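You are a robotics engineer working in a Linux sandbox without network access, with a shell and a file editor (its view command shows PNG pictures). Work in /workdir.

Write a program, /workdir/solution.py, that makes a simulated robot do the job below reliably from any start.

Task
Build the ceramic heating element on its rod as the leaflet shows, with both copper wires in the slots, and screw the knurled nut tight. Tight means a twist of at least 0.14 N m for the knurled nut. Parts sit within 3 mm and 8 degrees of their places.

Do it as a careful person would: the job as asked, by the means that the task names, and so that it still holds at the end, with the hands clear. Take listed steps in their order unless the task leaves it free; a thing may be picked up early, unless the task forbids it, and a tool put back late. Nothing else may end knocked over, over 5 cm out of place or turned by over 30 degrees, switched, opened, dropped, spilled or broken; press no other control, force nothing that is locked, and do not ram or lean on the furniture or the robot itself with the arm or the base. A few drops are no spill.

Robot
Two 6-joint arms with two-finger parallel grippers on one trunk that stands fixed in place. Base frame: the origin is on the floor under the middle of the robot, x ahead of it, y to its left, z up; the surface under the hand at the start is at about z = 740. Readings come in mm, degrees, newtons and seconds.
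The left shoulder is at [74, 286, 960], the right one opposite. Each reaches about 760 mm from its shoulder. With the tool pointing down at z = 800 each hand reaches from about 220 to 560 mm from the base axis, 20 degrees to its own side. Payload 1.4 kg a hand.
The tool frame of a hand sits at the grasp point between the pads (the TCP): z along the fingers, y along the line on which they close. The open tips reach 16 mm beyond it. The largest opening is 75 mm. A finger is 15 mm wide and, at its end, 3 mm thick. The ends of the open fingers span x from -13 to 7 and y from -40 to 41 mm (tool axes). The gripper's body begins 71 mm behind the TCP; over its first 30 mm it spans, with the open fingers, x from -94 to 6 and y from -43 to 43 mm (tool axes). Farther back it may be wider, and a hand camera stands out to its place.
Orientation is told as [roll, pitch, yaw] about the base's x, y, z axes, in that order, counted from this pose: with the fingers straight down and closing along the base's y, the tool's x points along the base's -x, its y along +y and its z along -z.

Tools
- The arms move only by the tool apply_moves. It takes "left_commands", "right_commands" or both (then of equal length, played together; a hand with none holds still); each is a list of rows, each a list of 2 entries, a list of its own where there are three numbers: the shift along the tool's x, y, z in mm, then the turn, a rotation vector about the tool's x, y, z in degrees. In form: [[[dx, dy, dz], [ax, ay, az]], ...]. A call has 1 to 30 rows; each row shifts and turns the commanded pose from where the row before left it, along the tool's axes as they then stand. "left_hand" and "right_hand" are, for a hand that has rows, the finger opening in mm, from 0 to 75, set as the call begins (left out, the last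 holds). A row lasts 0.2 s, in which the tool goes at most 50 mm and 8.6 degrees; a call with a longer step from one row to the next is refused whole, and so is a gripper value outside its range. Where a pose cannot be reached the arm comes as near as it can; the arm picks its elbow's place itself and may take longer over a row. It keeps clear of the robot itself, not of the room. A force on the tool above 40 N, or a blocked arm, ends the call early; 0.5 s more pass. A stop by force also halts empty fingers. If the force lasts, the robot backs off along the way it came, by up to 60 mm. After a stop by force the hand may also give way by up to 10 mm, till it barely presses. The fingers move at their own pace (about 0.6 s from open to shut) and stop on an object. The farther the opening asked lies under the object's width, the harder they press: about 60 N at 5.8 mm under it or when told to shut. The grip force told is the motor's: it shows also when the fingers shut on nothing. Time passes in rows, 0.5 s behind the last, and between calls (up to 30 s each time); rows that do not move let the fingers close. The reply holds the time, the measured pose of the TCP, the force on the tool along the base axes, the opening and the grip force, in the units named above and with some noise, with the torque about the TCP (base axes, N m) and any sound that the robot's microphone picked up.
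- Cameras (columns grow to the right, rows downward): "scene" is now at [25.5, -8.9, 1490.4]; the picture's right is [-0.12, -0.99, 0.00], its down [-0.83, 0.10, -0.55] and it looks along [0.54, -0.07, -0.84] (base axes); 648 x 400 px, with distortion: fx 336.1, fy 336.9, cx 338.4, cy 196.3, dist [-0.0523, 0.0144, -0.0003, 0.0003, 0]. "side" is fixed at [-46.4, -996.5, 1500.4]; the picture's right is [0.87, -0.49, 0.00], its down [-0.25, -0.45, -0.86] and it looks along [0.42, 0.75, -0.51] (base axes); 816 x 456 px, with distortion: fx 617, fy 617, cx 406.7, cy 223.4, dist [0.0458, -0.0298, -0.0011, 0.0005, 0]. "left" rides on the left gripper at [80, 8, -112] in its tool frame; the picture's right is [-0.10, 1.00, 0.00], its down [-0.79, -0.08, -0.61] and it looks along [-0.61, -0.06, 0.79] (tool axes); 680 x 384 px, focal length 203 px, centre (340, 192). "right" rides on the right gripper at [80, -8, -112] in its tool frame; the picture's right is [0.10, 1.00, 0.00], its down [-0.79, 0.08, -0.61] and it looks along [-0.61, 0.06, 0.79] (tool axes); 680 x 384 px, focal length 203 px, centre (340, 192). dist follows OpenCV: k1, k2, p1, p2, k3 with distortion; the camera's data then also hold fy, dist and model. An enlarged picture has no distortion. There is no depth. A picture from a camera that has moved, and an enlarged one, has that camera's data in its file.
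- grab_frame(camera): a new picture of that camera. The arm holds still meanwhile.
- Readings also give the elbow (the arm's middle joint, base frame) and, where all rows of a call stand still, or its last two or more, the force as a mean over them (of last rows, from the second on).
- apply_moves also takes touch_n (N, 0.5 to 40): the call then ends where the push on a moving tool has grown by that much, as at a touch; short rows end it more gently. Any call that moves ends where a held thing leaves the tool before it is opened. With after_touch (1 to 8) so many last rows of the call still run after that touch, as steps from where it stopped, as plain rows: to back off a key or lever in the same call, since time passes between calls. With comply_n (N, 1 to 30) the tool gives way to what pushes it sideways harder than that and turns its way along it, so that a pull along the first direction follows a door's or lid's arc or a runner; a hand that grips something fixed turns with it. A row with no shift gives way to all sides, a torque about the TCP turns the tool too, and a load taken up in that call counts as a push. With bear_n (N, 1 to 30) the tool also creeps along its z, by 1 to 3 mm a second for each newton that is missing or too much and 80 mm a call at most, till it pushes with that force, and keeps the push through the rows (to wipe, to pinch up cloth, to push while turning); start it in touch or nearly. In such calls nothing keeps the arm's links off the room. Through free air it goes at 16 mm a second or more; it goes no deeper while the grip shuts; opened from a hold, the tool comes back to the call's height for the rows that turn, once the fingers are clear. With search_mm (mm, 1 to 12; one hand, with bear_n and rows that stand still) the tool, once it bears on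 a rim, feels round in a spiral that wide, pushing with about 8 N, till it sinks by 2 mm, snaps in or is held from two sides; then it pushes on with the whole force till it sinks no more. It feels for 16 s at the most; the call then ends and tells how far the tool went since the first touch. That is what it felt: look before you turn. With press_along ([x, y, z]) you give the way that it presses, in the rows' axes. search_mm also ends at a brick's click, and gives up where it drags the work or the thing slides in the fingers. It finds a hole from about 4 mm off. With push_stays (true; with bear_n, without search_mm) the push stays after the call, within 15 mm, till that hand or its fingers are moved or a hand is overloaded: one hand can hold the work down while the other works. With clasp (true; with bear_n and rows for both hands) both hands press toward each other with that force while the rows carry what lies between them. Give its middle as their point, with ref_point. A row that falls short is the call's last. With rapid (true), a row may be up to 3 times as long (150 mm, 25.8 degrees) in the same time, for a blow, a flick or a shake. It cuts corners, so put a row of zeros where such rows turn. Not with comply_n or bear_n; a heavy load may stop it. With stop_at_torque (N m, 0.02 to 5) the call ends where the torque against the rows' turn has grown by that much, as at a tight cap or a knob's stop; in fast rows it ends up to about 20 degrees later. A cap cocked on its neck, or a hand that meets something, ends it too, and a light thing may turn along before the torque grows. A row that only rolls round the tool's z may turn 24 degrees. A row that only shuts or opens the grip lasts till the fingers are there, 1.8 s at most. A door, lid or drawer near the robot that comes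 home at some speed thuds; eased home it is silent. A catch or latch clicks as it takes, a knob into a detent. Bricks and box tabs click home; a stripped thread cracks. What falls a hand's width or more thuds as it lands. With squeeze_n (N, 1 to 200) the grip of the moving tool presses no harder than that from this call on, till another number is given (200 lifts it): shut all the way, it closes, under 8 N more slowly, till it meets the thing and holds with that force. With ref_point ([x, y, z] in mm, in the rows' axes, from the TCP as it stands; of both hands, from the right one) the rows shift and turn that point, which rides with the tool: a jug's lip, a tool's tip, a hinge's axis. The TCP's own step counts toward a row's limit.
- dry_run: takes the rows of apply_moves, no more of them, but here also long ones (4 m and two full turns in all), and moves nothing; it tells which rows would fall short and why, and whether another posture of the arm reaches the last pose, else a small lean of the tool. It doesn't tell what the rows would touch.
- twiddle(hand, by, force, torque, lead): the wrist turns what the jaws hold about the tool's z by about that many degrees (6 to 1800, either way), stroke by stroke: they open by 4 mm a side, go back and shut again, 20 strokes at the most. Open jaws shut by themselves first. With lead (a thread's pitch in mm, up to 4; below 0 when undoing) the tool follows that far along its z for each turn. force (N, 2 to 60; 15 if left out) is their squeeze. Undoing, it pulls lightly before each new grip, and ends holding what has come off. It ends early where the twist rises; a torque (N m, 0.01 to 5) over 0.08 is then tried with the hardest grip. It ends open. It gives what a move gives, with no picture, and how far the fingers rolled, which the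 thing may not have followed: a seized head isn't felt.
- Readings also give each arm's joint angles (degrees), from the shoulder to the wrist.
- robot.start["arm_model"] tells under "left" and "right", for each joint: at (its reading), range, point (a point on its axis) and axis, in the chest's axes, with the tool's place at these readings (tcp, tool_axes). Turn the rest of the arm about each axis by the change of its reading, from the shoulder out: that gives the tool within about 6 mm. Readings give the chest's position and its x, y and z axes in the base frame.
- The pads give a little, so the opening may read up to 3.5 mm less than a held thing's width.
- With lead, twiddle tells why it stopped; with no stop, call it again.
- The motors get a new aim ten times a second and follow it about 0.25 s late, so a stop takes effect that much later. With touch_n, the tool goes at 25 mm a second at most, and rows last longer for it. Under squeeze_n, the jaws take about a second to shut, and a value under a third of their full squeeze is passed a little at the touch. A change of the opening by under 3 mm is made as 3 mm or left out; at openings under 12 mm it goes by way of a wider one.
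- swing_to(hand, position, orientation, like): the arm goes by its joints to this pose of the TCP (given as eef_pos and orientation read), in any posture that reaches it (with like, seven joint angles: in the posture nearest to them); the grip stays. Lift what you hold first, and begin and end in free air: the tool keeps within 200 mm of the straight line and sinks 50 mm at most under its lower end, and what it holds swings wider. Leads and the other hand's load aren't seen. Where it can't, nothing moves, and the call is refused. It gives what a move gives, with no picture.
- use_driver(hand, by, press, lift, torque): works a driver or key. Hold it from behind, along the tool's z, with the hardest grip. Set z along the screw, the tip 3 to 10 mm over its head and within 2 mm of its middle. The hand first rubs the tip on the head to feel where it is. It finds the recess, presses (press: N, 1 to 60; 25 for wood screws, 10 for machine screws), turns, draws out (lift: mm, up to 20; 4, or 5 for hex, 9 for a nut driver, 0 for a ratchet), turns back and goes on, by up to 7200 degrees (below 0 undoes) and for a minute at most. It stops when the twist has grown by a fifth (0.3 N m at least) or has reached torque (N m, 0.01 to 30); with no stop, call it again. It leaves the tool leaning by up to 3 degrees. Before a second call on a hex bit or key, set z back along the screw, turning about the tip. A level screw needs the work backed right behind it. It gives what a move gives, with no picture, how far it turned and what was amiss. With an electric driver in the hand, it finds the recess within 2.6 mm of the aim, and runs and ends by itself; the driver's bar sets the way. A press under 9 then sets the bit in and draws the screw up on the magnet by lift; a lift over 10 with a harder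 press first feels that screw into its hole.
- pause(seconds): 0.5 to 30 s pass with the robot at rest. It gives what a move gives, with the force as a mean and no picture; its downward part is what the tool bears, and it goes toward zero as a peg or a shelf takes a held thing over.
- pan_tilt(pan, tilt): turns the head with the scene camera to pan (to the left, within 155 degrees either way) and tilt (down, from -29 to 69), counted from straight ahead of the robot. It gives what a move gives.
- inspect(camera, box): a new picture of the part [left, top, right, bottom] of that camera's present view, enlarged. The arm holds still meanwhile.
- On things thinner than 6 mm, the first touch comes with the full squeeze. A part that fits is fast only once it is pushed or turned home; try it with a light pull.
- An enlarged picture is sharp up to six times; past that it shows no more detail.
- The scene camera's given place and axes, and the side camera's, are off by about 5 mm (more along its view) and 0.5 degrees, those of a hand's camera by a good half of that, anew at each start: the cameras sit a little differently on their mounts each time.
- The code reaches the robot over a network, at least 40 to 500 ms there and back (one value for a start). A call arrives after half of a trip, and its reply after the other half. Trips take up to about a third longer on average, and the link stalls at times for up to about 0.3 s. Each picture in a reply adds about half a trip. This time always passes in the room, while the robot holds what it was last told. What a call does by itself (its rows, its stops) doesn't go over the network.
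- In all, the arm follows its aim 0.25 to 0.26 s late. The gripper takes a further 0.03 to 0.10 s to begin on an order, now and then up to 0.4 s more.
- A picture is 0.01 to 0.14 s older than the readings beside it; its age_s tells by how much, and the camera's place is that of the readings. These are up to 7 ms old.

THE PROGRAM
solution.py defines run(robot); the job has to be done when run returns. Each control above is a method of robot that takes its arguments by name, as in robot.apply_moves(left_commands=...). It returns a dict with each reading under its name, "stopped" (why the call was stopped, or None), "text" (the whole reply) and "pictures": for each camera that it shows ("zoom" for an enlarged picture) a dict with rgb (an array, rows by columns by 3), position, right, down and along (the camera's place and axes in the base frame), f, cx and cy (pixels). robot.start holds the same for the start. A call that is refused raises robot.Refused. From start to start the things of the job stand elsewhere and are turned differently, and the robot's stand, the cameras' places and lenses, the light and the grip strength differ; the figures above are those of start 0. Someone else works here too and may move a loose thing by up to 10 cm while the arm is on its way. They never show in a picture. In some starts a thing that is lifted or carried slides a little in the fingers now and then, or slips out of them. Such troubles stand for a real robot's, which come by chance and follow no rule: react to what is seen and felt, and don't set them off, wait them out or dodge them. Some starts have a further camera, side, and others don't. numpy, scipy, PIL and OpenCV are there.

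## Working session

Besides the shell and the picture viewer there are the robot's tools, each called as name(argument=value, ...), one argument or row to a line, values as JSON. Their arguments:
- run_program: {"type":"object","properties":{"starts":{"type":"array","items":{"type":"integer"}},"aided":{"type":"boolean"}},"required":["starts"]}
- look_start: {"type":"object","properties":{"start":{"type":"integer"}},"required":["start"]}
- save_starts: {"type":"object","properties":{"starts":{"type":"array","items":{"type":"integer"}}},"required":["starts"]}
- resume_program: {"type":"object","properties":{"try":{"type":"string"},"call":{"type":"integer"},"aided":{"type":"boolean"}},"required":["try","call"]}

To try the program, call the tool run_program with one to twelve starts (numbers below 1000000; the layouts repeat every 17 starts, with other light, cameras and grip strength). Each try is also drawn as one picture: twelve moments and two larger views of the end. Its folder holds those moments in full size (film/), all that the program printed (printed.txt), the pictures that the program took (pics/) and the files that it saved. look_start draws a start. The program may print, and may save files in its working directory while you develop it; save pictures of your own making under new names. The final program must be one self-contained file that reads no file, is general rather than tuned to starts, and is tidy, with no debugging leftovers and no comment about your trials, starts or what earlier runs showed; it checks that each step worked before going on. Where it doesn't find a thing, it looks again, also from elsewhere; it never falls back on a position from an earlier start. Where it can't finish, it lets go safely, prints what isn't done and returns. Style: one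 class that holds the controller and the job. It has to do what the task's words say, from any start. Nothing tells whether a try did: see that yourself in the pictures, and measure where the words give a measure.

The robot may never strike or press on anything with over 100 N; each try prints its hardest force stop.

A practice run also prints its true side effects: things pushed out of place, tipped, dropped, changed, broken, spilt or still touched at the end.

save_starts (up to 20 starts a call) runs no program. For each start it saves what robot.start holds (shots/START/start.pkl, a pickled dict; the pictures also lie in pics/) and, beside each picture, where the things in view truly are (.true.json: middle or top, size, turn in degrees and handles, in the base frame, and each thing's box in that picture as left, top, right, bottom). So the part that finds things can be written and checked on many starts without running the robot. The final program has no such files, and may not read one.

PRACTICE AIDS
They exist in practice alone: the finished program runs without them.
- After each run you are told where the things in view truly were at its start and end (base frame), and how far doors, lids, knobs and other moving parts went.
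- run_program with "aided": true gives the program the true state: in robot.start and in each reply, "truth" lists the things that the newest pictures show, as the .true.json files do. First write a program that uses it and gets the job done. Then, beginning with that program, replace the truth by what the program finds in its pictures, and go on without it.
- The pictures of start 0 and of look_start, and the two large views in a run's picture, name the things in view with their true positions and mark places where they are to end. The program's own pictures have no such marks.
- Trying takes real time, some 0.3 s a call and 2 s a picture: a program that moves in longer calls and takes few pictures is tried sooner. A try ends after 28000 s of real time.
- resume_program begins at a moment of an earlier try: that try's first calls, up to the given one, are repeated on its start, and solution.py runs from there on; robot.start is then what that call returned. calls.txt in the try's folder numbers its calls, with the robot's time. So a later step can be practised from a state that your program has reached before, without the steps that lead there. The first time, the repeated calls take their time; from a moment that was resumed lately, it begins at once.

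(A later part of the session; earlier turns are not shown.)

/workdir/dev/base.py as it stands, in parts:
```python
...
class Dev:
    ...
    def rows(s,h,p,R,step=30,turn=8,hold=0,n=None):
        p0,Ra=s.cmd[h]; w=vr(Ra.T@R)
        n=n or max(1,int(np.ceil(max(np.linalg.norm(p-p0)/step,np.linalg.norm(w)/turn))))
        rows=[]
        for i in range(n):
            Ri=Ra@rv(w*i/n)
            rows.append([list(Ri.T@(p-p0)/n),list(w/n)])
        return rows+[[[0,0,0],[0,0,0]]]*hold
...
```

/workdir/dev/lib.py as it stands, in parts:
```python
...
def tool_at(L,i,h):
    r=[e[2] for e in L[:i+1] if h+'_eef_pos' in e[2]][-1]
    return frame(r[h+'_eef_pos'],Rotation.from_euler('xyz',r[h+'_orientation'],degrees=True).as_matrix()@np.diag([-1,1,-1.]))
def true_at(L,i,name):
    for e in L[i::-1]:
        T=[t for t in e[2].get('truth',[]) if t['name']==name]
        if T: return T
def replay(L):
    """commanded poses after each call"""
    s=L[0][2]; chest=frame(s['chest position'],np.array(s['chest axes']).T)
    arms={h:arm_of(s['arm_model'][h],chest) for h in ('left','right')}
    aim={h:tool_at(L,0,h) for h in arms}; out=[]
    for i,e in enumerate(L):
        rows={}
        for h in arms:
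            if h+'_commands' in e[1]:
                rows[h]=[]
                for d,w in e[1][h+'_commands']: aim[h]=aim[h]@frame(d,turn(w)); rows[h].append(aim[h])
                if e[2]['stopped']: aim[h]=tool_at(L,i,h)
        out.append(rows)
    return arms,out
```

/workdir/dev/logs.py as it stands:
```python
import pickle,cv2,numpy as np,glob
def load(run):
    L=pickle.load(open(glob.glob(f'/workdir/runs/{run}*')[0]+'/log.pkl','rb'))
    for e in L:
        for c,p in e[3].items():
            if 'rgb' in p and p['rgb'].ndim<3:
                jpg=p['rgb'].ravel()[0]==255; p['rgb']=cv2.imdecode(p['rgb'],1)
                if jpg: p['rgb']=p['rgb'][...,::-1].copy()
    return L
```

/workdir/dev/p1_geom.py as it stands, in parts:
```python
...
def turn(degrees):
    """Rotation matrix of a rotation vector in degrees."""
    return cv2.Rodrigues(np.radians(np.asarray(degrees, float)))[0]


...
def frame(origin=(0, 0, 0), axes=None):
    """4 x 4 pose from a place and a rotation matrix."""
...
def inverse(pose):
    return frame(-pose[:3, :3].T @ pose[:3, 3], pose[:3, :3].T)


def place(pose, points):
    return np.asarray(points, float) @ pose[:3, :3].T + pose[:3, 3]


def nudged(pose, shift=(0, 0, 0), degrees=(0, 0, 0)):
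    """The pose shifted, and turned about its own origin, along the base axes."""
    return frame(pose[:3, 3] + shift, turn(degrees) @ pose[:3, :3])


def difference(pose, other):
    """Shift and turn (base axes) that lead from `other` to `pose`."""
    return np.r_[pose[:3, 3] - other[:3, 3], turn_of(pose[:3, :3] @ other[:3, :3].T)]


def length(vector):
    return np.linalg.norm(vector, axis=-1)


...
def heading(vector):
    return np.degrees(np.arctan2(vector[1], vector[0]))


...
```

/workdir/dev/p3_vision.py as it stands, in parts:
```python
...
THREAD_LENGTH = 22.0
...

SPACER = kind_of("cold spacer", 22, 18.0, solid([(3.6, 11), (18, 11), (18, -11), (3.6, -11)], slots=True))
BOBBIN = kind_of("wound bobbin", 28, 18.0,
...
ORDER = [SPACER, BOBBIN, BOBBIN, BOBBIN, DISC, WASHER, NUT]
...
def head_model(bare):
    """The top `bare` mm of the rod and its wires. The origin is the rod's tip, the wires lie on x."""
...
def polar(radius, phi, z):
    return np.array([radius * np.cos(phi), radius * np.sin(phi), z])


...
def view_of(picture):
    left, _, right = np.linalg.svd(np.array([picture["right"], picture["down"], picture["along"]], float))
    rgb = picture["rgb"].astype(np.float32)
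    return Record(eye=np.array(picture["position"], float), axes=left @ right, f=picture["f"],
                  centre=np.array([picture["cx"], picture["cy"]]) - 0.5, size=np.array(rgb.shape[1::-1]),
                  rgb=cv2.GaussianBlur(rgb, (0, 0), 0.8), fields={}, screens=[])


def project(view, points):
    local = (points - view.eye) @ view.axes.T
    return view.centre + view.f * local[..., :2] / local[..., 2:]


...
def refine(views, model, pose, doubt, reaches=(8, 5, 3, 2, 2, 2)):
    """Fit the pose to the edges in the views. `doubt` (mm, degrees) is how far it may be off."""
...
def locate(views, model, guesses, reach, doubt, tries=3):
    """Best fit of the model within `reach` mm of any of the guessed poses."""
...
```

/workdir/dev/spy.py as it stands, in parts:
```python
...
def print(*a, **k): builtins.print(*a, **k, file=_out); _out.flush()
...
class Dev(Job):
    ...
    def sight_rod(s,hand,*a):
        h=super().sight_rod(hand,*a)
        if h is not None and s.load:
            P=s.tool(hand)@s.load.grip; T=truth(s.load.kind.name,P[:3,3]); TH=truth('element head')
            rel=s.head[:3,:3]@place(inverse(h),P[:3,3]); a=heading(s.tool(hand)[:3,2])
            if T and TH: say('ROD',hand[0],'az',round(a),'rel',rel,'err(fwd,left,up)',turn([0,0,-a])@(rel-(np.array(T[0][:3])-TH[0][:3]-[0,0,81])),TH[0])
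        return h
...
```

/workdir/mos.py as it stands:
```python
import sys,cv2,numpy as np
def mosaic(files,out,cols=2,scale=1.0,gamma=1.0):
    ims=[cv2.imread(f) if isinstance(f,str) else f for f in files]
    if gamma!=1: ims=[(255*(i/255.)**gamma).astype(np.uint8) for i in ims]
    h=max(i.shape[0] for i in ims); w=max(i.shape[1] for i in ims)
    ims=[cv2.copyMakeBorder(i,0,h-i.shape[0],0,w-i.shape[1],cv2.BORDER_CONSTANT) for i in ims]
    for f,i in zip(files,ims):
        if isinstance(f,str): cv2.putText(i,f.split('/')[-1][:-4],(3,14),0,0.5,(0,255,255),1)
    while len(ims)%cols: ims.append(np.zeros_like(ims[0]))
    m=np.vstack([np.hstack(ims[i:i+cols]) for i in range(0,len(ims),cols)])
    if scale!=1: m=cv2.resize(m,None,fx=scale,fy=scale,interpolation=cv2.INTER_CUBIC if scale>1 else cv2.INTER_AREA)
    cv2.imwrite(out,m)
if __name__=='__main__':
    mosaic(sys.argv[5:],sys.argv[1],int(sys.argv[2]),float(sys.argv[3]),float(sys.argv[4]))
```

```bash
cd /workdir; for n in 1 8 12 3; do echo == $n; grep -E "FAILED|ROD|dip|snap|!!|Trace" runs/014_start$n/out.txt | sed -E 's/rel \[[^]]*\] //; s/\(520, [0-9]+, 833, -9[01], 0\)//g; s/err\(fwd,left,up\)//' | cut -c1-130 | awk '{printf "%s | ", $0; if ($0 ~ /dip/) printf "\n"}'; echo; done; grep -n "" runs/014_start3/out.txt | tail -42 | cut -c1-170
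```

```text
== 1
[14 23s] snap | [18 28s] ROD l az 12  [-1.04  0.37  0.53]  | [24 37s] ROD l az 9  [-1.16 -0.19  1.07]  | [28 51s] dip [(522, 2, 931, 91, 0)] -> [(523, 1, 925, 91, 1)] [] | 
[29 53s] dip [(523, 1, 925, 91, 1)] -> [(523, 1, 925, 91, 0)] [] | 
[35 59s] ROD l az 9  [-0.72  0.39  0.67]  | [41 80s] dip [(521, 1, 931, 90, 0)] -> [(522, 1, 920, 90, 1)] [] | 
[67 134s] snap | [71 137s] ROD r az 24  [-1.45  0.24  1.13]  | [78 150s] ROD r az 25  [1.99 0.53 0.7 ]  | [82 164s] dip [(519, -2, 933, -88, 2)] -> [(520, -1, 926, -88, 2)] [] | 
[83 166s] dip [(520, -1, 926, -88, 2)] -> [(519, -1, 918, -88, 1)] [] | 
[103 199s] snap | [107 204s] ROD l az -33  [-2.34 -0.05  1.32]  | [112 210s] ROD l az -35  [-1.16 -0.04  0.39]  | [118 231s] dip [(520, -1, 933, -90, 0)] -> [(520, -1, 918, -90, 1)] [] | 
[135 256s] snap | [138 259s] ROD l az -30  [-0.17  0.33  0.68]  | [142 264s] ROD l az -31  [-1.58  0.06  0.35]  | [144 271s] dip [(521, 0, 932, 90, 0)] -> [(520, 1, 918, 90, 2)] [] | 
[165 310s] snap | [168 314s] ROD r az 33  [-0.36  0.24  2.38]  | [173 323s] ROD r az 33  [0.33 0.27 1.66]  | [176 333s] dip [(520, 0, 923, -37, 1)] -> [(519, -1, 910, -37, 2)] [] | 
[192 356s] snap | [195 359s] ROD r az 32  [-2.99 -1.37  0.99]  | [199 365s] ROD r az 33  [-3.07 -0.9   0.88]  | [203 378s] dip [(522, 2, 922, -59, 1)] -> [(524, 4, 916, -59, 1)] [] | 
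[204 380s] dip [(524, 4, 916, -59, 1)] -> [(526, 5, 916, -59, 1)] [] | 
[211 393s] ROD r az 34  [-3.25  0.1   0.78]  | [216 410s] dip [(523, 2, 920, -59, 1)] -> [(525, 4, 916, -59, 1)] [] | 
[217 412s] dip [(525, 4, 916, -59, 1)] -> [(526, 5, 916, -59, 1)] [] | 
[222 418s] ROD r az 33  [ 0.71 -0.3  -0.23]  | [227 435s] dip [(521, 0, 922, -59, 1)] -> [(521, 0, 915, -59, 1)] [] | 
[228 437s] dip [(521, 0, 915, -59, 1)] -> [(523, 1, 915, -59, 1)] [(521, 0, 833, -90, 1)] | 
[233 443s] ROD r az 33  [-0.89 -0.43  0.25]  | [238 460s] dip [(518, -2, 923, -59, 1)] -> [(520, -1, 909, -59, 1)] [] | 
[254 486s] snap | 
== 8
[14 26s] snap | [18 31s] ROD l az 16  [-0.5   0.18 -0.39]  | [25 50s] ROD l az 14  [-2.45 -0.21  1.67]  | [27 58s] dip [(523, 0, 931, 85, 2)] -> [(521, 1, 913, 85, 4)] [] | 
[47 95s] snap | [51 99s] ROD l az -20  [-1.55  0.35  0.52]  | [58 115s] ROD l az -22  [-5.96  1.92  2.42]  | [66 148s] dip [(526, -4, 932, 91, 2)] -> [(527, -5, 928, 91, 3)] [] | 
[67 150s] dip [(527, -5, 928, 91, 3)] -> [(529, -6, 928, 91, 2)] [] | 
[73 157s] ROD l az -19  [-0.49  0.04  0.14]  | [76 170s] dip [(520, -2, 933, 90, 0)] -> [(520, -2, 922, 90, 1)] [(520, -1, 833, -90, 0)] | 
[96 207s] snap | [100 213s] ROD l az -27  [-1.35 -0.42  2.25]  | [107 228s] ROD l az -29  [-3.73  1.21  1.18]  | [110 240s] dip [(523, -3, 932, -93, 1)] -> [(525, -5, 928, -93, 1)] [] | 
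[111 242s] dip [(525, -5, 928, -93, 1)] -> [(527, -6, 928, -93, 1)] [] | 
[118 254s] ROD l az -31  [-8.61 -0.19  2.47]  | [124 278s] dip [(528, -4, 932, -94, 3)] -> [(530, -6, 928, -94, 3)] [] | 
[125 280s] dip [(530, -6, 928, -94, 3)] -> [(531, -6, 928, -94, 3)] [] | 
[131 287s] ROD l az -34  [-1.46 -1.74  0.14]  | [136 307s] dip [(524, 0, 934, -90, 0)] -> [(524, 0, 928, -90, 1)] [] | 
[137 310s] dip [(524, 0, 928, -90, 1)] -> [(528, -2, 928, -90, 1)] [] | 
[143 316s] ROD l az -29  [-1.04 -1.37 -0.34]  | [147 332s] dip [(519, 2, 934, -90, 0)] -> [(519, 2, 928, -90, 1)] [] | 
[148 334s] dip [(519, 2, 928, -90, 1)] -> [(520, 1, 919, -90, 1)] [] | 
[166 369s] snap | [169 374s] ROD l az 20  [ 0.17 -1.14  1.84]  | [174 385s] ROD l az 22  [-0.17 -0.2  -0.19]  | [177 398s] dip [(520, 0, 936, 91, 1)] -> [(520, 0, 923, 91, 1)] [] | 
[194 431s] snap | [197 436s] ROD r az 33  [ 1.22  0.33 -0.29]  | [201 443s] ROD r az 35  [1.07 0.15 0.4 ]  | [209 476s] dip [(519, -1, 926, -50, 0)] -> [(519, -1, 910, -50, 1)] [] | 
[226 507s] snap | [229 512s] ROD r az 33  [-3.1   0.19  1.13]  | [233 519s] ROD r az 35  [-2.21  1.77  0.41]  | [235 526s] dip [(521, 1, 920, -158, 0)] -> [(520, 0, 905, -157, 3)] [] | 
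[251 560s] snap | 
== 12
[15 28s] snap | [19 33s] ROD r az 43  [-6.65 -0.44  1.97]  | [26 48s] ROD r az 49  [-5.5   0.22  3.26]  | [29 59s] dip [(523, 105, 928, -90, 2)] -> [(524, 105, 925, -90, 2)] [] | 
[30 61s] dip [(524, 105, 925, -90, 2)] -> [(526, 107, 925, -90, 2)] [] | 
[36 67s] ROD r az 50  [-2.2  -0.03  1.34]  | [38 75s] dip [(522, 102, 932, -91, 2)] -> [(523, 102, 925, -91, 3)] [] | 
[39 77s] dip [(523, 102, 925, -91, 3)] -> [(524, 104, 925, -91, 2)] [] | 
[45 83s] ROD r az 48  [-2.83 -0.21  0.67]  | [50 102s] dip [(524, 103, 930, -90, 2)] -> [(524, 103, 925, -90, 2)] [] | 
[51 104s] dip [(524, 103, 925, -90, 2)] -> [(526, 105, 925, -90, 2)] [] | 
[58 114s] ROD r az 49  [-0.73  0.26  0.38]  | [62 129s] dip [(518, 100, 931, -95, 0)] -> [(519, 100, 918, -95, 1)] [] | 
[82 165s] snap | [86 168s] ROD l az 28  [-6.79  1.14  2.51]  | [93 183s] ROD l az 26  [-0.62  0.4   0.17]  | [97 198s] dip [(521, 99, 934, 90, 0)] -> [(520, 99, 924, 90, 1)] [] | 
[117 232s] snap | [121 237s] ROD l az -29  [-1.7   0.    0.69]  | [126 243s] ROD l az -33  [-0.7   0.62  0.05]  | [128 251s] dip [(520, 99, 932, 89, 0)] -> [(520, 99, 919, 89, 2)] [] | 
[147 287s] snap | [150 293s] ROD l az -25  [ 0.01  0.64 -0.2 ]  | [154 299s] ROD l az -30  [-1.73 -0.15  0.52]  | [157 309s] dip [(521, 99, 932, -90, 1)] -> [(521, 99, 920, -90, 2)] [] | 
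[176 347s] snap | [179 351s] ROD r az 41  [ 1.59  0.51 -0.68]  | [183 357s] ROD r az 40  [ 1.96  0.2  -0.77]  | [186 367s] dip [(519, 99, 924, -46, 0)] -> [(519, 100, 919, -46, 1)] [] | 
[187 369s] dip [(519, 100, 919, -46, 1)] -> [(519, 100, 912, -46, 1)] [] | 
[203 394s] snap | [206 398s] ROD r az 41  [ 2.51  0.26 -0.62]  | [211 407s] ROD r az 40  [ 3.23  0.84 -0.29]  | [214 418s] dip [(518, 98, 921, -31, 1)] -> [(519, 99, 915, -31, 1)] [] | 
[215 420s] dip [(519, 99, 915, -31, 1)] -> [(520, 99, 910, -31, 1)] [] | 
[234 460s] snap | 
== 3
[16 34s] snap | [20 39s] ROD r az 36  [-1.22  0.05  0.34]  | [27 55s] ROD r az 38  [-0.48  0.34  0.54]  | [31 71s] dip [(521, 1, 931, -90, 0)] -> [(520, 0, 916, -90, 1)] [] | 
[52 111s] snap | [56 115s] ROD l az -19  [-1.37 -0.18  0.43]  | [63 131s] ROD l az -21  [-0.17 -0.32 -0.52]  | [66 144s] dip [(519, 0, 933, 89, 1)] -> [(519, 0, 921, 89, 1)] [] | 
[86 182s] snap | [90 187s] ROD l az -28  [-1.66  0.6   0.96]  | [95 195s] ROD l az -30  [-1.76  0.56  1.25]  | [99 211s] dip [(521, -1, 931, -91, 0)] -> [(521, -1, 921, -91, 1)] [] | 
[119 251s] snap | [122 255s] ROD l az 14  [-2.29 -0.07  1.15]  | [127 266s] ROD l az 22  [-0.33  0.14  0.52]  | [131 282s] dip [(520, 1, 930, -90, 0)] -> [(521, 1, 921, -90, 1)] [] | 
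[132 284s] dip [(521, 1, 921, -90, 1)] -> [(521, 1, 914, -90, 2)] [] | 
[151 325s] snap | [154 329s] ROD r az 33  [-0.27 -0.2  -0.07]  | [158 336s] ROD r az 33  [ 0.13  0.03 -0.47]  | [160 343s] dip [(520, -2, 924, -58, 1)] -> [(520, -1, 912, -57, 2)] [] | 
[178 381s] snap | [181 385s] ROD l az -34  [-4.97  1.11  1.68]  | [186 395s] ROD l az -33  [-3.77  0.49  0.79]  | [188 403s] dip [(523, -2, 921, -67, 0)] -> [(525, -3, 916, -67, 2)] [] | 
[189 405s] dip [(525, -3, 916, -67, 2)] -> [(526, -4, 916, -67, 1)] [] | 
[194 412s] ROD l az -33  [-4.21  0.93  0.67]  | [197 424s] dip [(523, -4, 920, -67, 0)] -> [(524, -5, 916, -68, 3)] [] | 
[198 426s] dip [(524, -5, 916, -68, 3)] -> [(527, -6, 914, -80, 18)] [] | 
  !! sound 201 heard: thud | [205 436s] PICK FAILED | [239 484s] PICK FAILED | 
115:[174 377s] settle 2 True [-0.45  0.18 -0.81  0.08 -0.09  0.18]
116:[175 377s] sight l thick washer 0.76 [-0.58 -0.21 -0.15  0.17  0.07  0.  ] grip [ 2.32 -0.35  9.76] gap 42.0 [(460, -110, 763, -90, 0)]
117:[178 381s] sight l thick washer 0.68 [-1.17  4.51  0.48  0.39  0.38 -0.  ] grip [4.72 0.13 6.25] gap 20.7 [(457, -107, 805, -91, 1)]
118:[178 381s] snap
119:[180 385s] sight l thick washer 0.67 [ 2.22 -0.71 -0.53  0.38 -0.28 -0.  ] grip [3.54 0.78 8.24] gap 20.7 [(521, 0, 934, -68, 3)]
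120:[181 385s]   top fit 0.68 [ 4.84 -6.51  6.61 -0.76 -2.15  0.  ]
121:[181 385s]   rod fit 0.83 [ 5.16 -6.31  6.85 -0.87 -2.36  0.2 ] [  0.15  -0.42 -24.23]
122:[181 385s] ROD l az -34 rel [-2.52  3.68 21.68] err(fwd,left,up) [-4.97  1.11  1.68] (520, 0, 833, -91, 0)
123:[184 395s] settle 2 True [-0.11 -0.25 -0.3  -0.02 -0.08  0.02]
124:[185 395s] sight l thick washer 0.65 [ 0.59  0.19 -0.23 -0.06  0.08 -0.  ] grip [3.46 1.25 8.68] gap 20.7 [(525, -2, 923, -67, 0)]
125:[186 395s]   top fit 0.66 [ 3.08 -6.89  7.35 -0.69 -2.01  0.2 ]
126:[186 395s]   rod fit 0.61 [ 3.42 -6.78  7.5  -0.75 -1.97  0.31] [  0.08  -0.34 -24.14]
127:[186 395s] ROD l az -33 rel [2.1  0.45 9.79] err(fwd,left,up) [-3.77  0.49  0.79] (520, 0, 833, -91, 0)
128:[187 401s] settle 1 True [ 0.08  0.52 -0.67  0.03  0.06 -0.07]
129:[188 403s] dip [(523, -2, 921, -67, 0)] -> [(525, -3, 916, -67, 2)] [(520, 0, 833, -91, 0)]
130:[189 405s] dip [(525, -3, 916, -67, 2)] -> [(526, -4, 916, -67, 1)] [(520, 0, 833, -91, 0)]
131:[190 405s] sight l thick washer 0.67 [-0.22 -0.48  0.07  0.86  0.83  0.02] grip [3.36 0.73 8.69] gap 20.7 [(526, -4, 916, -67, 1)]
132:[192 412s] settle 1 True [ 0.98 -0.52  2.48 -0.25 -0.27 -0.04]
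133:[193 412s] sight l thick washer 0.67 [-0.33  0.21  0.35  0.03 -0.03  0.  ] grip [3.34 0.73 8.16] gap 20.7 [(524, -3, 927, -67, 0)]
134:[194 412s]   top fit 0.67 [ 2.87 -7.38  7.51 -0.66 -2.02  0.31]
135:[194 412s]   rod fit 0.67 [ 3.24 -7.25  7.65 -0.72 -1.99  0.43] [  0.1   -0.36 -24.13]
136:[194 412s] ROD l az -33 rel [ 0.99  0.08 13.67] err(fwd,left,up) [-4.21  0.93  0.67] (520, 0, 833, -91, 0)
137:[196 422s] settle 2 True [ 0.05 -0.3  -1.52  0.07  0.1   0.02]
138:[197 424s] dip [(523, -4, 920, -67, 0)] -> [(524, -5, 916, -68, 3)] [(520, 0, 833, -91, 0)]
139:[198 426s] dip [(524, -5, 916, -68, 3)] -> [(527, -6, 914, -80, 18)] [(520, 0, 833, -90, 0)]
140:[199 426s] sight l thick washer 0.44 [-2.4  -0.31 -2.5  -0.61  0.13 -0.02] grip [ 6.44 -0.83  8.37] gap 19.8 [(527, -6, 914, -80, 18)]
141:  !! sound 201 heard: thud
142:[203 432s]   top fit 0.68 [ 3.79 -7.11  8.52 -0.82 -2.06  0.43]
143:[203 432s]   rod fit 0.51 [ 4.07 -6.95  8.72 -0.84 -2.17  0.42] [  0.14  -0.35 -24.19]
144:[203 432s] DONE thick washer [(694, -90, 742, -50, 180)] [(520, 0, 833, -90, 0)]
145:[203 432s] plan knurled nut [372. -66. 747.] left yaw -2 lean 46 cost 0.3 [ 4.22 -0.   11.18] 0.1
146:[205 436s] sight l knurled nut 0.2 [  8.37 -19.87  16.28  -3.5   -7.43  -0.  ] grip [ 25.19 -15.72  42.69] gap 46.6 [(323, -34, 747, 4, 0)]
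147:[205 436s] PICK FAILED
148:[208 443s] plan knurled nut [323. -34. 747.] left yaw 8 lean 46 cost 0.3 [ 4.22 -0.   11.18] 0.3
149:[210 449s] sight l knurled nut 0.7 [  0.85 -12.19   3.97  -1.94  -1.6   -0.  ] grip [ 65.37 -27.6   71.63] gap 45.8 [(323, -34, 747, 4, 0)]
150:[213 452s] sight l knurled nut 0.63 [-2.68  0.2   2.    0.35  0.96 -0.02] grip [ 65.45 -27.25  68.27] gap 45.8 [(323, -34, 747, 4, 0)]
151:[221 462s] settle 8 False [-0.39 26.92 83.87  1.55  1.84  0.13]
152:[222 462s] sight l knurled nut 0.65 [ 0.1   0.01 -0.07  0.02  0.01  0.  ] grip [ 65.43 -27.25  68.4 ] gap 45.8 [(323, -34, 747, 4, 0)]
153:[229 470s] settle 7 False [-0.49 26.91 83.94  1.53  1.84  0.13]
154:[230 470s] sight l knurled nut 0.66 [ 0.02  0.01 -0.04 -0.   -0.01  0.  ] grip [ 65.44 -27.25  68.44] gap 45.8 [(323, -34, 747, 4, 0)]
155:[237 479s] settle 7 False [-0.51 26.9  83.97  1.53  1.85  0.13]
156:[239 484s] PICK FAILED
```

```bash
cd /workdir && python3 mos.py /tmp/m.png 3 0.8 1 runs/014_start8/v0058_rod.jpg runs/014_start8/v0118_rod.jpg runs/014_start12/v0026_rod.jpg runs/014_start12/v0086_rod.jpg runs/014_start3/v0185_sher.jpg runs/014_start3/v0186_rod.jpg runs/014_start1/v0210_sher.jpg runs/014_start12/v0210_sher.jpg runs/014_start8/v0232_sher.jpg; grep -E "^\[(5[678]|11[678]) " runs/014_start8/out.txt | cut -c1-150;  grep -E "^\[(2[56]|8[56]) " runs/014_start12/out.txt | cut -c1-150
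```

```text
[56 115s] sight l wound bobbin 0.75 [-0.43 -0.03  0.36 -0.03 -0.04  0.08] grip [ 1.74 -2.05  9.42] gap 34.9 [(519, -2, 935, 89, 0)]
[58 115s]   top fit 0.81 [-0.44  1.39 -2.18  0.11  2.74  1.55]
[58 115s]   rod fit 0.51 [ 1.38 -0.93 -5.    1.36  4.04  1.52] [   0.33    0.84 -122.31]
[58 115s] ROD l az -22 rel [-5.77  2.05 23.42] err(fwd,left,up) [-5.96  1.92  2.42] (520, 0, 833, -90, 0)
[116 254s] sight l wound bobbin 0.73 [-0.43  1.68  0.15 -0.09  0.02  0.16] grip [ 3.08 -1.66 11.02] gap 34.5 [(523, -2, 934, -93, 1)]
[118 254s]   top fit 0.79 [-2.52  0.61 -3.17 -0.12  2.18 -3.5 ]
[118 254s]   rod fit 0.43 [ 4.53 -1.87 -6.66  0.09  5.27 -3.51] [ -1.83  -2.08 -97.04]
[118 254s] ROD l az -31 rel [-4.48  2.27 22.47] err(fwd,left,up) [-8.61 -0.19  2.47] (520, 0, 833, -90, 0)
[26 48s]   rod fit 0.79 [-0.51  8.19  4.09 -1.82 -0.83  2.39] 0
[26 48s] ROD r az 49 rel [-1.76 -0.03 17.26] err(fwd,left,up) [-5.5   0.22  3.26] (520, 100, 833, -90, 0)
[86 168s]   top fit 0.0 [ -2.9  -12.36   8.74  -4.79   2.18  -0.01]
[86 168s]   rod fit 0.74 [  2.16 -10.9    0.75  -4.79   2.18  -0.01] None
[86 168s] ROD l az 28 rel [-5.52  8.78 44.51] err(fwd,left,up) [-6.79  1.14  2.51] (520, 100, 833, -90, 0)
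```

View /tmp/m.png

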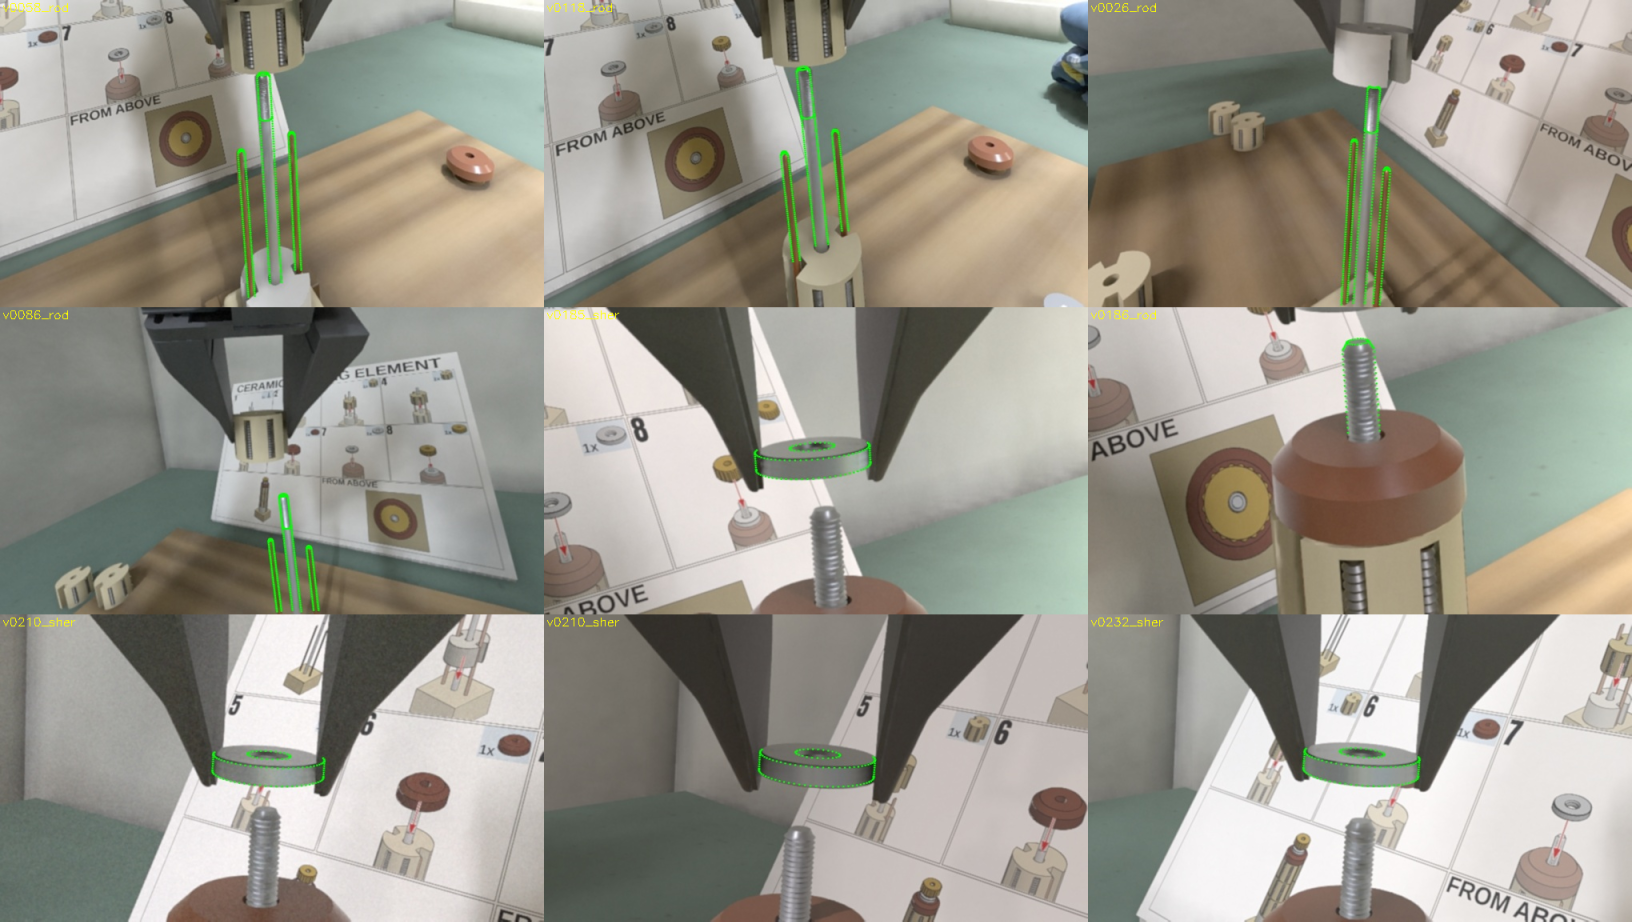

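```bash
cd /workdir && cat > dev/t18.py <<'E'
exec(open('/workdir/dev/lib.py').read())
import re,sys
def thread_scale(view, head, bare):
    facing = np.arctan2(*place(inverse(head), view.eye)[1::-1])
    z = np.arange(-min(THREAD_LENGTH, bare) + 1.5, -2.5, 0.1)
    spots = np.array([polar(2.8, facing + a + 0 * z, z).T for a in np.radians(np.arange(-60, 61, 8))])
    grey = cv2.remap(view.rgb.mean(2), project(view, place(head, spots)).astype(np.float32), None, cv2.INTER_CUBIC)
    smooth = cv2.GaussianBlur(grey, (0, 0), 8, sigmaY=0.1)
    ripple = (grey - smooth) / (smooth + 10) * np.sin(np.linspace(0, np.pi, len(z))) ** 0.5
    periods = np.arange(0.8, 1.3, 0.001)
    power = (np.abs(ripple @ np.exp(2j * np.pi * z[:, None] / periods)) ** 2).sum(0)
    return periods[power.argmax()], power.max() / (ripple ** 2).sum() / len(z) * 2, ripple
K={k.name:k for k in ORDER}
def cases(run):
    L=load(run); last=None; stacked=0
    for line in open(glob.glob(f'/workdir/runs/{run}*')[0]+'/out.txt'):
        if 'DONE' in line: stacked+=1
        m=re.match(r'\[(\d+) \d+s\] sight (\w) ([a-z ]+) ([\d.]+) .*grip \[(.*?)\]',line)
        if m: last=m
        m=re.match(r'\[(\d+) \d+s\]   rod fit ([\d.]+) \[(.*?)\]',line)
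        if m: rod=m
        m=re.match(r'\[(\d+) \d+s\] ROD.*up\) \[(.*?)\]',line)
        if m:
            i=int(m[1]); h='left' if last[2]=='l' else 'right'; k=K[last[3]]; j=int(last[1]); T=tool_at(L,j,h)
            th=true_at(L,i,'element head')[0]; tp=min(true_at(L,j,k.name),key=lambda t:length(np.array(t['centre'])-T[:3,3]))
            d=np.array(rod[3].split(),float); H=nudged(frame([520,round(th['centre'][1],-1),914],turn([0,0,-90])),d[:3],d[3:])
            P=frame(place(T,np.array(last[5].split(),float)),turn([d[3],d[4],0])@turn([0,0,tp['yaw']]))
            yield Record(run=run,i=i,j=j,h=h,k=k,T=T,H=H,P=P,vp=view_of(L[j][3]['zoom']),vr=[view_of(L[a][3]['zoom']) for a in range(j+1,i+1)],true=np.array(tp['centre'])-th['centre']-[0,0,81],old=np.array(m[2].split(),float),bare=136-sum(x.height for x in ORDER[:stacked]))
if __name__=='__main__':
  for run in ('014_start1','014_start8','014_start12','014_start3'):
    for c in cases(run):
        v=c.vr[-1]
        if v.f<700: continue
        P=refine([c.vp],c.k.model,locate([c.vp],c.k.model,[c.P],3,(5,4),1).pose,(10,4)).pose
        P=frame(v.eye,v.axes.T)@inverse(frame(c.vp.eye,c.vp.axes.T))@P
        H=locate([v],head_model(min(c.bare,40)),[c.H],4,(3,.5)).pose
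        per,q,_=thread_scale(v,H,c.bare); H2=nudged(H,(H[:3,3]-v.eye)*(1/per-1))
        H2=refine([v],head_model(min(c.bare,40)),H2,(.3,.5)).pose; per2,q2,_=thread_scale(v,H2,c.bare); H2=nudged(H2,(H2[:3,3]-v.eye)*(1/per2-1))
        R=frame(axes=turn([0,0,-90]))[:3,:3]; a=heading(c.T[:3,2])
        e=turn([0,0,-a])@(R@place(inverse(H2),P[:3,3])-c.true)
        print(run[4:],c.i,c.k.name[-6:],'f',round(v.f),'per',round(per,3),round(per2,3),'q',round(q,2),'old',c.old,'new',e, 'creep',round(length(c.vp.eye-v.eye),1))
E
python3 dev/t18.py
```

```text
start1 24 spacer f 801 per 1.05 1.001 q 0.24 old [-1.16 -0.19  1.07] new [ 0.22 -0.34  0.41] creep 0.1
start1 35 spacer f 794 per 1.052 0.999 q 0.22 old [-0.72  0.39  0.67] new [0.3  0.39 0.27] creep 0.0
start1 78 bobbin f 838 per 1.057 1.0 q 0.41 old [1.99 0.53 0.7 ] new [2.93 0.43 0.43] creep 0.0
start1 112 bobbin f 838 per 1.017 1.001 q 0.18 old [-1.16 -0.04  0.39] new [ 0.04 -0.07 -0.1 ] creep 0.1
start1 173 d disc f 787 per 1.038 0.999 q 0.49 old [0.33 0.27 1.66] new [0.42 0.33 0.58] creep 0.0
start1 199 washer f 967 per 1.045 0.999 q 0.53 old [-3.07 -0.9   0.88] new [ 1.54 -0.48 -0.08] creep 0.0
start1 211 washer f 931 per 1.046 0.998 q 0.34 old [-3.25  0.1   0.78] new [-13.14  -1.68   2.56] creep 0.0
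start1 222 washer f 945 per 1.045 0.999 q 0.45 old [ 0.71 -0.3  -0.23] new [-0.16 -0.42 -0.13] creep 0.0
start1 233 washer f 948 per 1.044 0.999 q 0.46 old [-0.89 -0.43  0.25] new [11.69  0.78 -1.98] creep 0.0
start8 25 spacer f 834 per 0.997 1.0 q 0.35 old [-2.45 -0.21  1.67] new [-4.54 -0.12  0.33] creep 0.5
start8 58 bobbin f 851 per 1.002 0.999 q 0.38 old [-5.96  1.92  2.42] new [-5.51  0.4   1.84] creep 1.1
start8 73 bobbin f 854 per 1.026 1.001 q 0.34 old [-0.49  0.04  0.14] new [-0.71  0.06  0.21] creep 0.1
start8 107 bobbin f 832 per 1.025 1.001 q 0.19 old [-3.73  1.21  1.18] new [-0.66  0.48  3.99] creep 0.5
start8 118 bobbin f 838 per 0.995 1.001 q 0.43 old [-8.61 -0.19  2.47] new [-5.83 -0.29  1.15] creep 0.5
start8 131 bobbin f 831 per 1.003 1.0 q 0.45 old [-1.46 -1.74  0.14] new [-1.41 -0.05  0.47] creep 1.2
start8 143 bobbin f 820 per 1.0 1.001 q 0.4 old [-1.04 -1.37 -0.34] new [-1.03  0.18  0.04] creep 0.2
start8 201 d disc f 793 per 1.044 0.999 q 0.36 old [1.07 0.15 0.4 ] new [1.36 0.09 0.05] creep 0.2
start8 233 washer f 980 per 1.046 0.999 q 0.45 old [-2.21  1.77  0.41] new [-1.79  0.46  0.27] creep 1.1
start12 26 spacer f 825 per 0.993 1.0 q 0.37 old [-5.5   0.22  3.26] new [-5.4   0.17  7.63] creep 0.0
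start12 36 spacer f 818 per 1.002 1.0 q 0.47 old [-2.2  -0.03  1.34] new [-1.89  0.01  1.21] creep 0.0
start12 45 spacer f 820 per 1.006 1.0 q 0.32 old [-2.83 -0.21  0.67] new [-2.15 -0.17  0.42] creep 0.0
start12 58 spacer f 813 per 1.024 0.998 q 0.35 old [-0.73  0.26  0.38] new [ 2.22  0.49 -0.78] creep 0.0
start12 93 bobbin f 825 per 1.004 1.0 q 0.32 old [-0.62  0.4   0.17] new [-1.89  0.44  3.8 ] creep 0.0
start12 126 bobbin f 831 per 1.016 1.0 q 0.2 old [-0.7   0.62  0.05] new [ 0.28  0.66 -0.37] creep 0.0
start12 183 d disc f 792 per 1.038 1.0 q 0.23 old [ 1.96  0.2  -0.77] new [ 2.24  0.23 -0.83] creep 0.0
start12 211 washer f 988 per 1.043 0.999 q 0.68 old [ 3.23  0.84 -0.29] new [ 3.37  0.77 -0.37] creep 0.1
start3 27 spacer f 817 per 1.031 1.0 q 0.26 old [-0.48  0.34  0.54] new [0.41 0.32 0.17] creep 0.0
start3 63 bobbin f 819 per 1.0 1.0 q 0.36 old [-0.17 -0.32 -0.52] new [-0.87 -0.35  2.39] creep 0.0
start3 95 bobbin f 810 per 1.019 1.0 q 0.34 old [-1.76  0.56  1.25] new [-0.12  0.56  0.54] creep 0.0
start3 158 d disc f 777 per 1.03 1.0 q 0.46 old [ 0.13  0.03 -0.47] new [ 0.42  0.04 -0.57] creep 0.0
start3 186 washer f 947 per 1.052 0.999 q 0.59 old [-3.77  0.49  0.79] new [-2.73  0.42  0.54] creep 0.0
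start3 194 washer f 932 per 1.053 0.999 q 0.53 old [-4.21  0.93  0.67] new [-2.86  0.85  0.33] creep 0.0
```

```bash
cd /workdir && sed -n '/^\[47 /,/^\[77 /p' runs/014_start8/out.txt | cut -c1-175; python3 mos.py /tmp/m.png 2 1 1 runs/014_start8/v0056_bbin.jpg runs/014_start8/v0071_bbin.jpg runs/014_start12/v0024_acer.jpg runs/014_start8/v0116_bbin.jpg
```

```text
[47 95s] sight l wound bobbin 0.75 [-0.39 -1.58  0.32  0.08 -0.04 -0.15] grip [ 1.62 -2.    9.09] gap 34.9 [(535, 127, 808, 151, 1)]
[47 95s] snap
[49 99s] sight l wound bobbin 0.77 [ 0.53 -0.05 -0.68  0.11  0.14  0.02] grip [ 1.67 -1.86  9.94] gap 34.9 [(522, 4, 951, 90, 2)]
[51 99s]   top fit 0.78 [-1.16 -0.12 -3.53 -0.36  2.47 -0.11]
[51 99s]   rod fit 0.83 [-2.5  -0.17 -3.18 -0.51  1.98 -0.1 ] [  -0.39    0.28 -125.3 ]
[51 99s] ROD l az -20 rel [ 0.66  4.86 37.52] err(fwd,left,up) [-1.55  0.35  0.52] (520, 0, 833, -90, 0)
[55 115s] settle 3 True [-0.24  0.23 -1.51  0.16  0.23 -0.13]
[56 115s] sight l wound bobbin 0.75 [-0.43 -0.03  0.36 -0.03 -0.04  0.08] grip [ 1.74 -2.05  9.42] gap 34.9 [(519, -2, 935, 89, 0)]
[58 115s]   top fit 0.81 [-0.44  1.39 -2.18  0.11  2.74  1.55]
[58 115s]   rod fit 0.51 [ 1.38 -0.93 -5.    1.36  4.04  1.52] [   0.33    0.84 -122.31]
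[58 115s] ROD l az -22 rel [-5.77  2.05 23.42] err(fwd,left,up) [-5.96  1.92  2.42] (520, 0, 833, -90, 0)
[65 146s] settle 7 False [ 1.96  0.37  1.14 -0.36 -0.25  0.  ]
[66 148s] dip [(526, -4, 932, 91, 2)] -> [(527, -5, 928, 91, 3)] [(520, 0, 833, -90, 0)]
[67 150s] dip [(527, -5, 928, 91, 3)] -> [(529, -6, 928, 91, 2)] [(520, 0, 833, -90, 0)]
[68 150s] sight l wound bobbin 0.79 [0.04 0.35 0.28 0.08 0.25 0.11] grip [ 1.63 -1.71  9.16] gap 34.9 [(529, -6, 928, 91, 2)]
[70 157s] settle 1 True [-0.88 -0.13 -0.46  0.19 -0.07  0.08]
[71 157s] sight l wound bobbin 0.79 [ 0.79  0.89 -0.25  0.04  0.02  0.14] grip [ 1.43 -0.6   9.64] gap 34.9 [(524, -3, 934, 91, 3)]
[73 157s]   top fit 0.78 [-0.64  2.01 -2.09 -0.14  2.37  0.33]
[73 157s]   rod fit 0.75 [-0.73  1.71 -3.14 -0.3   2.17  0.34] [  -0.63   -0.38 -123.95]
[73 157s] ROD l az -19 rel [ 3.55 -2.8  20.14] err(fwd,left,up) [-0.49  0.04  0.14] (520, 0, 833, -90, 0)
[75 168s] settle 2 True [ 0.18 -0.26 -0.76  0.03  0.06 -0.07]
[76 170s] dip [(520, -2, 933, 90, 0)] -> [(520, -2, 922, 90, 1)] [(520, -1, 833, -90, 0)]
[77 170s] sight l wound bobbin 0.76 [-1.   -0.92 -0.15 -0.03 -0.02 -0.11] grip [ 2.   -1.82  9.39] gap 34.9 [(520, -2, 922, 90, 1)]
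```

View /tmp/m.png

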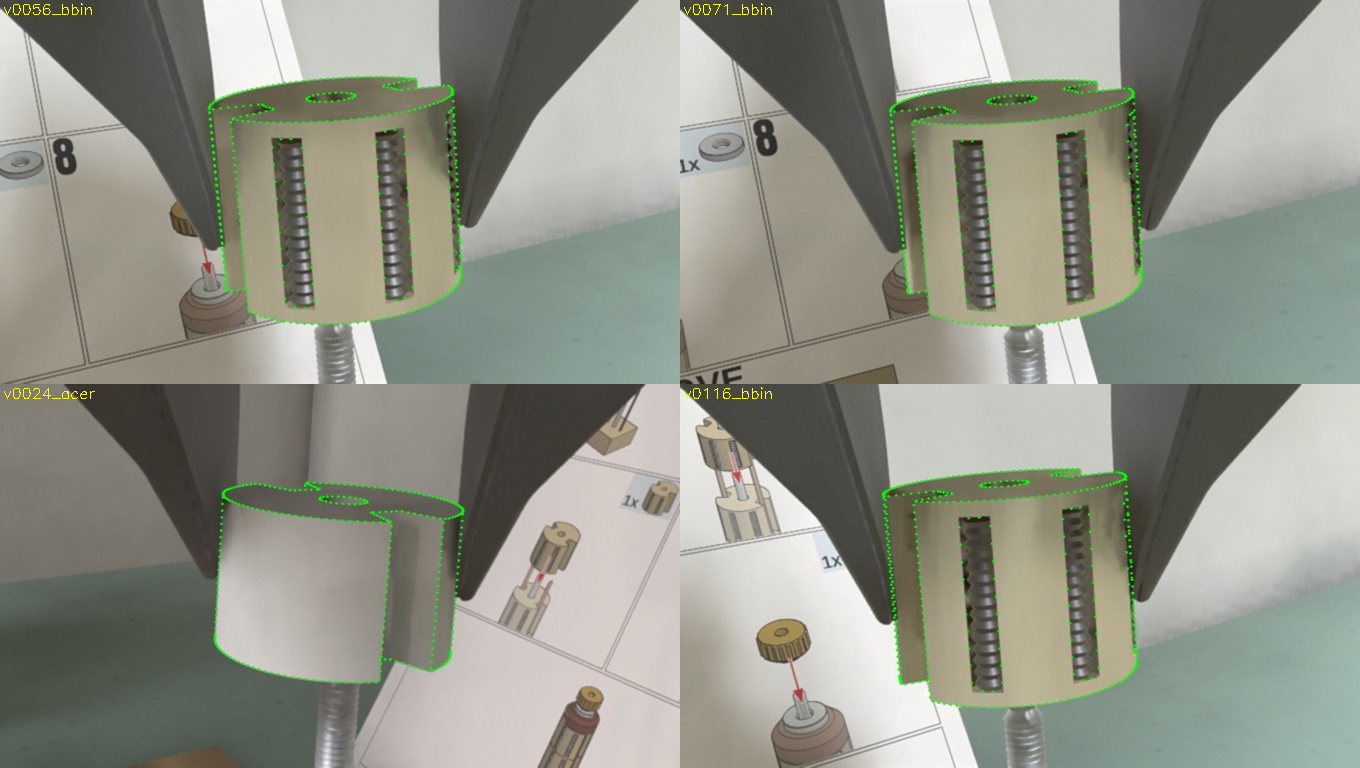

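```bash
cd /workdir && cat > dev/t19.py <<'E'
exec(open('/workdir/dev/lib.py').read())
for run,h,name,a,b in (('014_start8','left','wound bobbin',52,67),('014_start8','left','wound bobbin',112,125),('014_start12','right','cold spacer',20,30)):
    L=load(run); arms,rows=replay(L)
    for i in range(a,b):
        e=L[i]; T=tool_at(L,i,h); t=[x for x in e[2].get('truth',[]) if x['name']==name and length(np.array(x['centre'])-T[:3,3])<40]
        if e[0]=='inspect': print(i,'pic age',e[3]['zoom'].get('age_s'),'cam in tool',(inverse(T)@frame(e[3]['zoom']['position']))[:3,3],t and t[0]['centre'])
        else: print(i,e[2]['t'],T[:3,3],'err',difference(T,rows[i][h][-1]),t and np.array(t[0]['centre'])-T[:3,3],t and t[0]['centre'])
    print()
E
python3 dev/t19.py
```

```text
52 103.1 [514.6   6.9 951.8] err [ 0.08  3.06  1.4   0.62  0.17 -0.04] [ 4.4 -5.9 -4.8] [519.0, 1.0, 947.0]
53 107.0 [512.9   5.  940.1] err [-1.88  2.63 -2.42  0.31  0.58  0.04] [ 5.1 -6.  -5.1] [518.0, -1.0, 935.0]
54 111.3 [513.    4.6 938.8] err [-2.59  2.97 -5.11  0.58  0.95 -0.09] [ 5.  -5.6 -5.8] [518.0, -1.0, 933.0]
55 115.2 [514.    4.  940.9] err [-2.33  2.87 -5.17  0.59  0.95 -0.19] [ 5.  -6.  -5.9] [519.0, -2.0, 935.0]
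56 pic age 0.072 cam in tool [  79.35    6.18 -112.08] [519.0, -2.0, 935.0]
57 pic age 0.08 cam in tool [  79.35    6.18 -112.08] [519.0, -2.0, 935.0]
58 pic age 0.078 cam in tool [  79.5     5.07 -112.05] [519.0, -2.0, 935.0]
59 121.3 [518.4   2.1 939.6] err [-3.58  3.06 -2.23  0.49  0.81 -0.25] [ 4.6 -6.1 -5.6] [523.0, -4.0, 934.0]
60 125.2 [521.7   2.5 936.9] err [-1.08  3.62 -3.53  0.28  0.73 -0.04] [ 4.3 -6.5 -5.9] [526.0, -4.0, 931.0]
61 129.0 [518.8   1.  935.2] err [-2.81  2.52 -5.45  0.62  1.04 -0.2 ] [ 5.2 -5.  -6.2] [524.0, -4.0, 929.0]
62 133.4 [519.3   0.5 936.3] err [-2.87  1.53 -5.58  0.44  1.   -0.34] [ 5.7 -4.5 -6.3] [525.0, -4.0, 930.0]
63 137.3 [520.7   2.4 937.9] err [-1.73  2.63 -4.56  0.36  0.95 -0.14] [ 5.3 -5.4 -5.9] [526.0, -3.0, 932.0]
64 141.1 [519.    3.3 936.4] err [-2.86  3.87 -5.68  0.55  0.95 -0.08] [ 5.  -5.3 -6.4] [524.0, -2.0, 930.0]
65 145.8 [521.7   2.2 938.4] err [-0.6   3.66 -4.19  0.14  0.7  -0.13] [ 4.3 -6.2 -6.4] [526.0, -4.0, 932.0]
66 147.9 [521.3   0.4 932.8] err [ 0.12  1.07 14.69 -1.02 -1.17 -0.14] [ 5.7 -5.4 -4.8] [527.0, -5.0, 928.0]

112 pic age 0.081 cam in tool [  78.71    5.63 -111.36] [528.0, -7.0, 928.0]
113 245.8 [516.1   6.3 942. ] err [ -1.96   1.46 -11.48   0.88   1.33  -0.03] [ 4.9 -8.3 -8. ] [521.0, -2.0, 934.0]
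114 249.7 [518.9   5.7 943. ] err [-1.62  2.46 -4.6   0.56  0.78 -0.1 ] [ 6.1 -6.7 -7. ] [525.0, -1.0, 936.0]
115 253.6 [517.5   5.5 940.8] err [-2.21  2.69 -6.5   0.72  1.08 -0.23] [ 5.5 -7.5 -6.8] [523.0, -2.0, 934.0]
116 pic age 0.076 cam in tool [  79.51    6.63 -112.35] [523.0, -2.0, 934.0]
117 pic age 0.078 cam in tool [  79.32    5.22 -112.02] [523.0, -2.0, 934.0]
118 pic age 0.083 cam in tool [  79.39    6.19 -112.1 ] [523.0, -2.0, 934.0]
119 259.5 [520.2   2.9 938.7] err [-4.06  2.24 -5.14  0.62  1.01 -0.15] [ 5.8 -6.9 -7.7] [526.0, -4.0, 931.0]
120 263.4 [522.4   4.3 937.6] err [-2.98  3.5  -5.84  0.58  1.15  0.01] [ 4.6 -8.3 -7.6] [527.0, -4.0, 930.0]
121 267.3 [522.9   3.  937.8] err [-2.28  2.89 -5.89  0.64  1.08  0.05] [ 5.1 -7.  -7.8] [528.0, -4.0, 930.0]
122 271.9 [521.3   1.7 937.1] err [-3.38  1.51 -6.72  0.71  1.16 -0.09] [ 5.7 -5.7 -8.1] [527.0, -4.0, 929.0]
123 275.8 [522.6   3.4 939.8] err [-2.54  2.34 -4.57  0.61  0.94 -0.04] [ 5.4 -7.4 -7.8] [528.0, -4.0, 932.0]
124 277.9 [525.    1.6 934.1] err [ 0.99 -0.17 14.77 -0.83 -1.33 -0.14] [ 5.  -7.6 -6.1] [530.0, -6.0, 928.0]

20 36.4 [517.2 100.9 956.9] err [-0.71 -3.89 -1.23 -0.54  0.03 -0.63] [  5.8  -0.9 -18.9] [523.0, 100.0, 938.0]
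21 40.2 [516.8 105.5 943.7] err [-1.55  1.55 -5.21 -0.31  0.    0.04] [  5.2   0.5 -18.7] [522.0, 106.0, 925.0]
22 44.0 [516.4 101.5 944.5] err [-2.65 -1.83 -8.27 -0.92  0.76 -0.01] [  3.6   1.5 -19.5] [520.0, 103.0, 925.0]
23 47.8 [517.5 103.5 947.6] err [-2.49 -1.61 -8.55 -0.91  0.81  0.14] [  4.5   0.5 -19.6] [522.0, 104.0, 928.0]
24 pic age 0.014 cam in tool [  79.33   -7.11 -111.38] [522.0, 104.0, 928.0]
25 pic age 0.027 cam in tool [  79.33   -7.11 -111.38] [522.0, 104.0, 928.0]
26 pic age 0.039 cam in tool [  79.33   -7.11 -111.38] [522.0, 104.0, 928.0]
27 53.3 [518.5 102.8 946.9] err [-2.9  -1.81 -7.91 -1.    0.73  0.15] [  4.5   1.2 -19.9] [523.0, 104.0, 927.0]
28 57.1 [519.2 103.2 947. ] err [-2.55 -1.76 -8.03 -0.8   0.7   0.13] [  3.8   1.8 -19. ] [523.0, 105.0, 928.0]
29 59.0 [519.9 103.9 942.7] err [-1.31 -0.61 11.8   0.66 -0.96  0.1 ] [  4.1   1.1 -17.7] [524.0, 105.0, 925.0]
```

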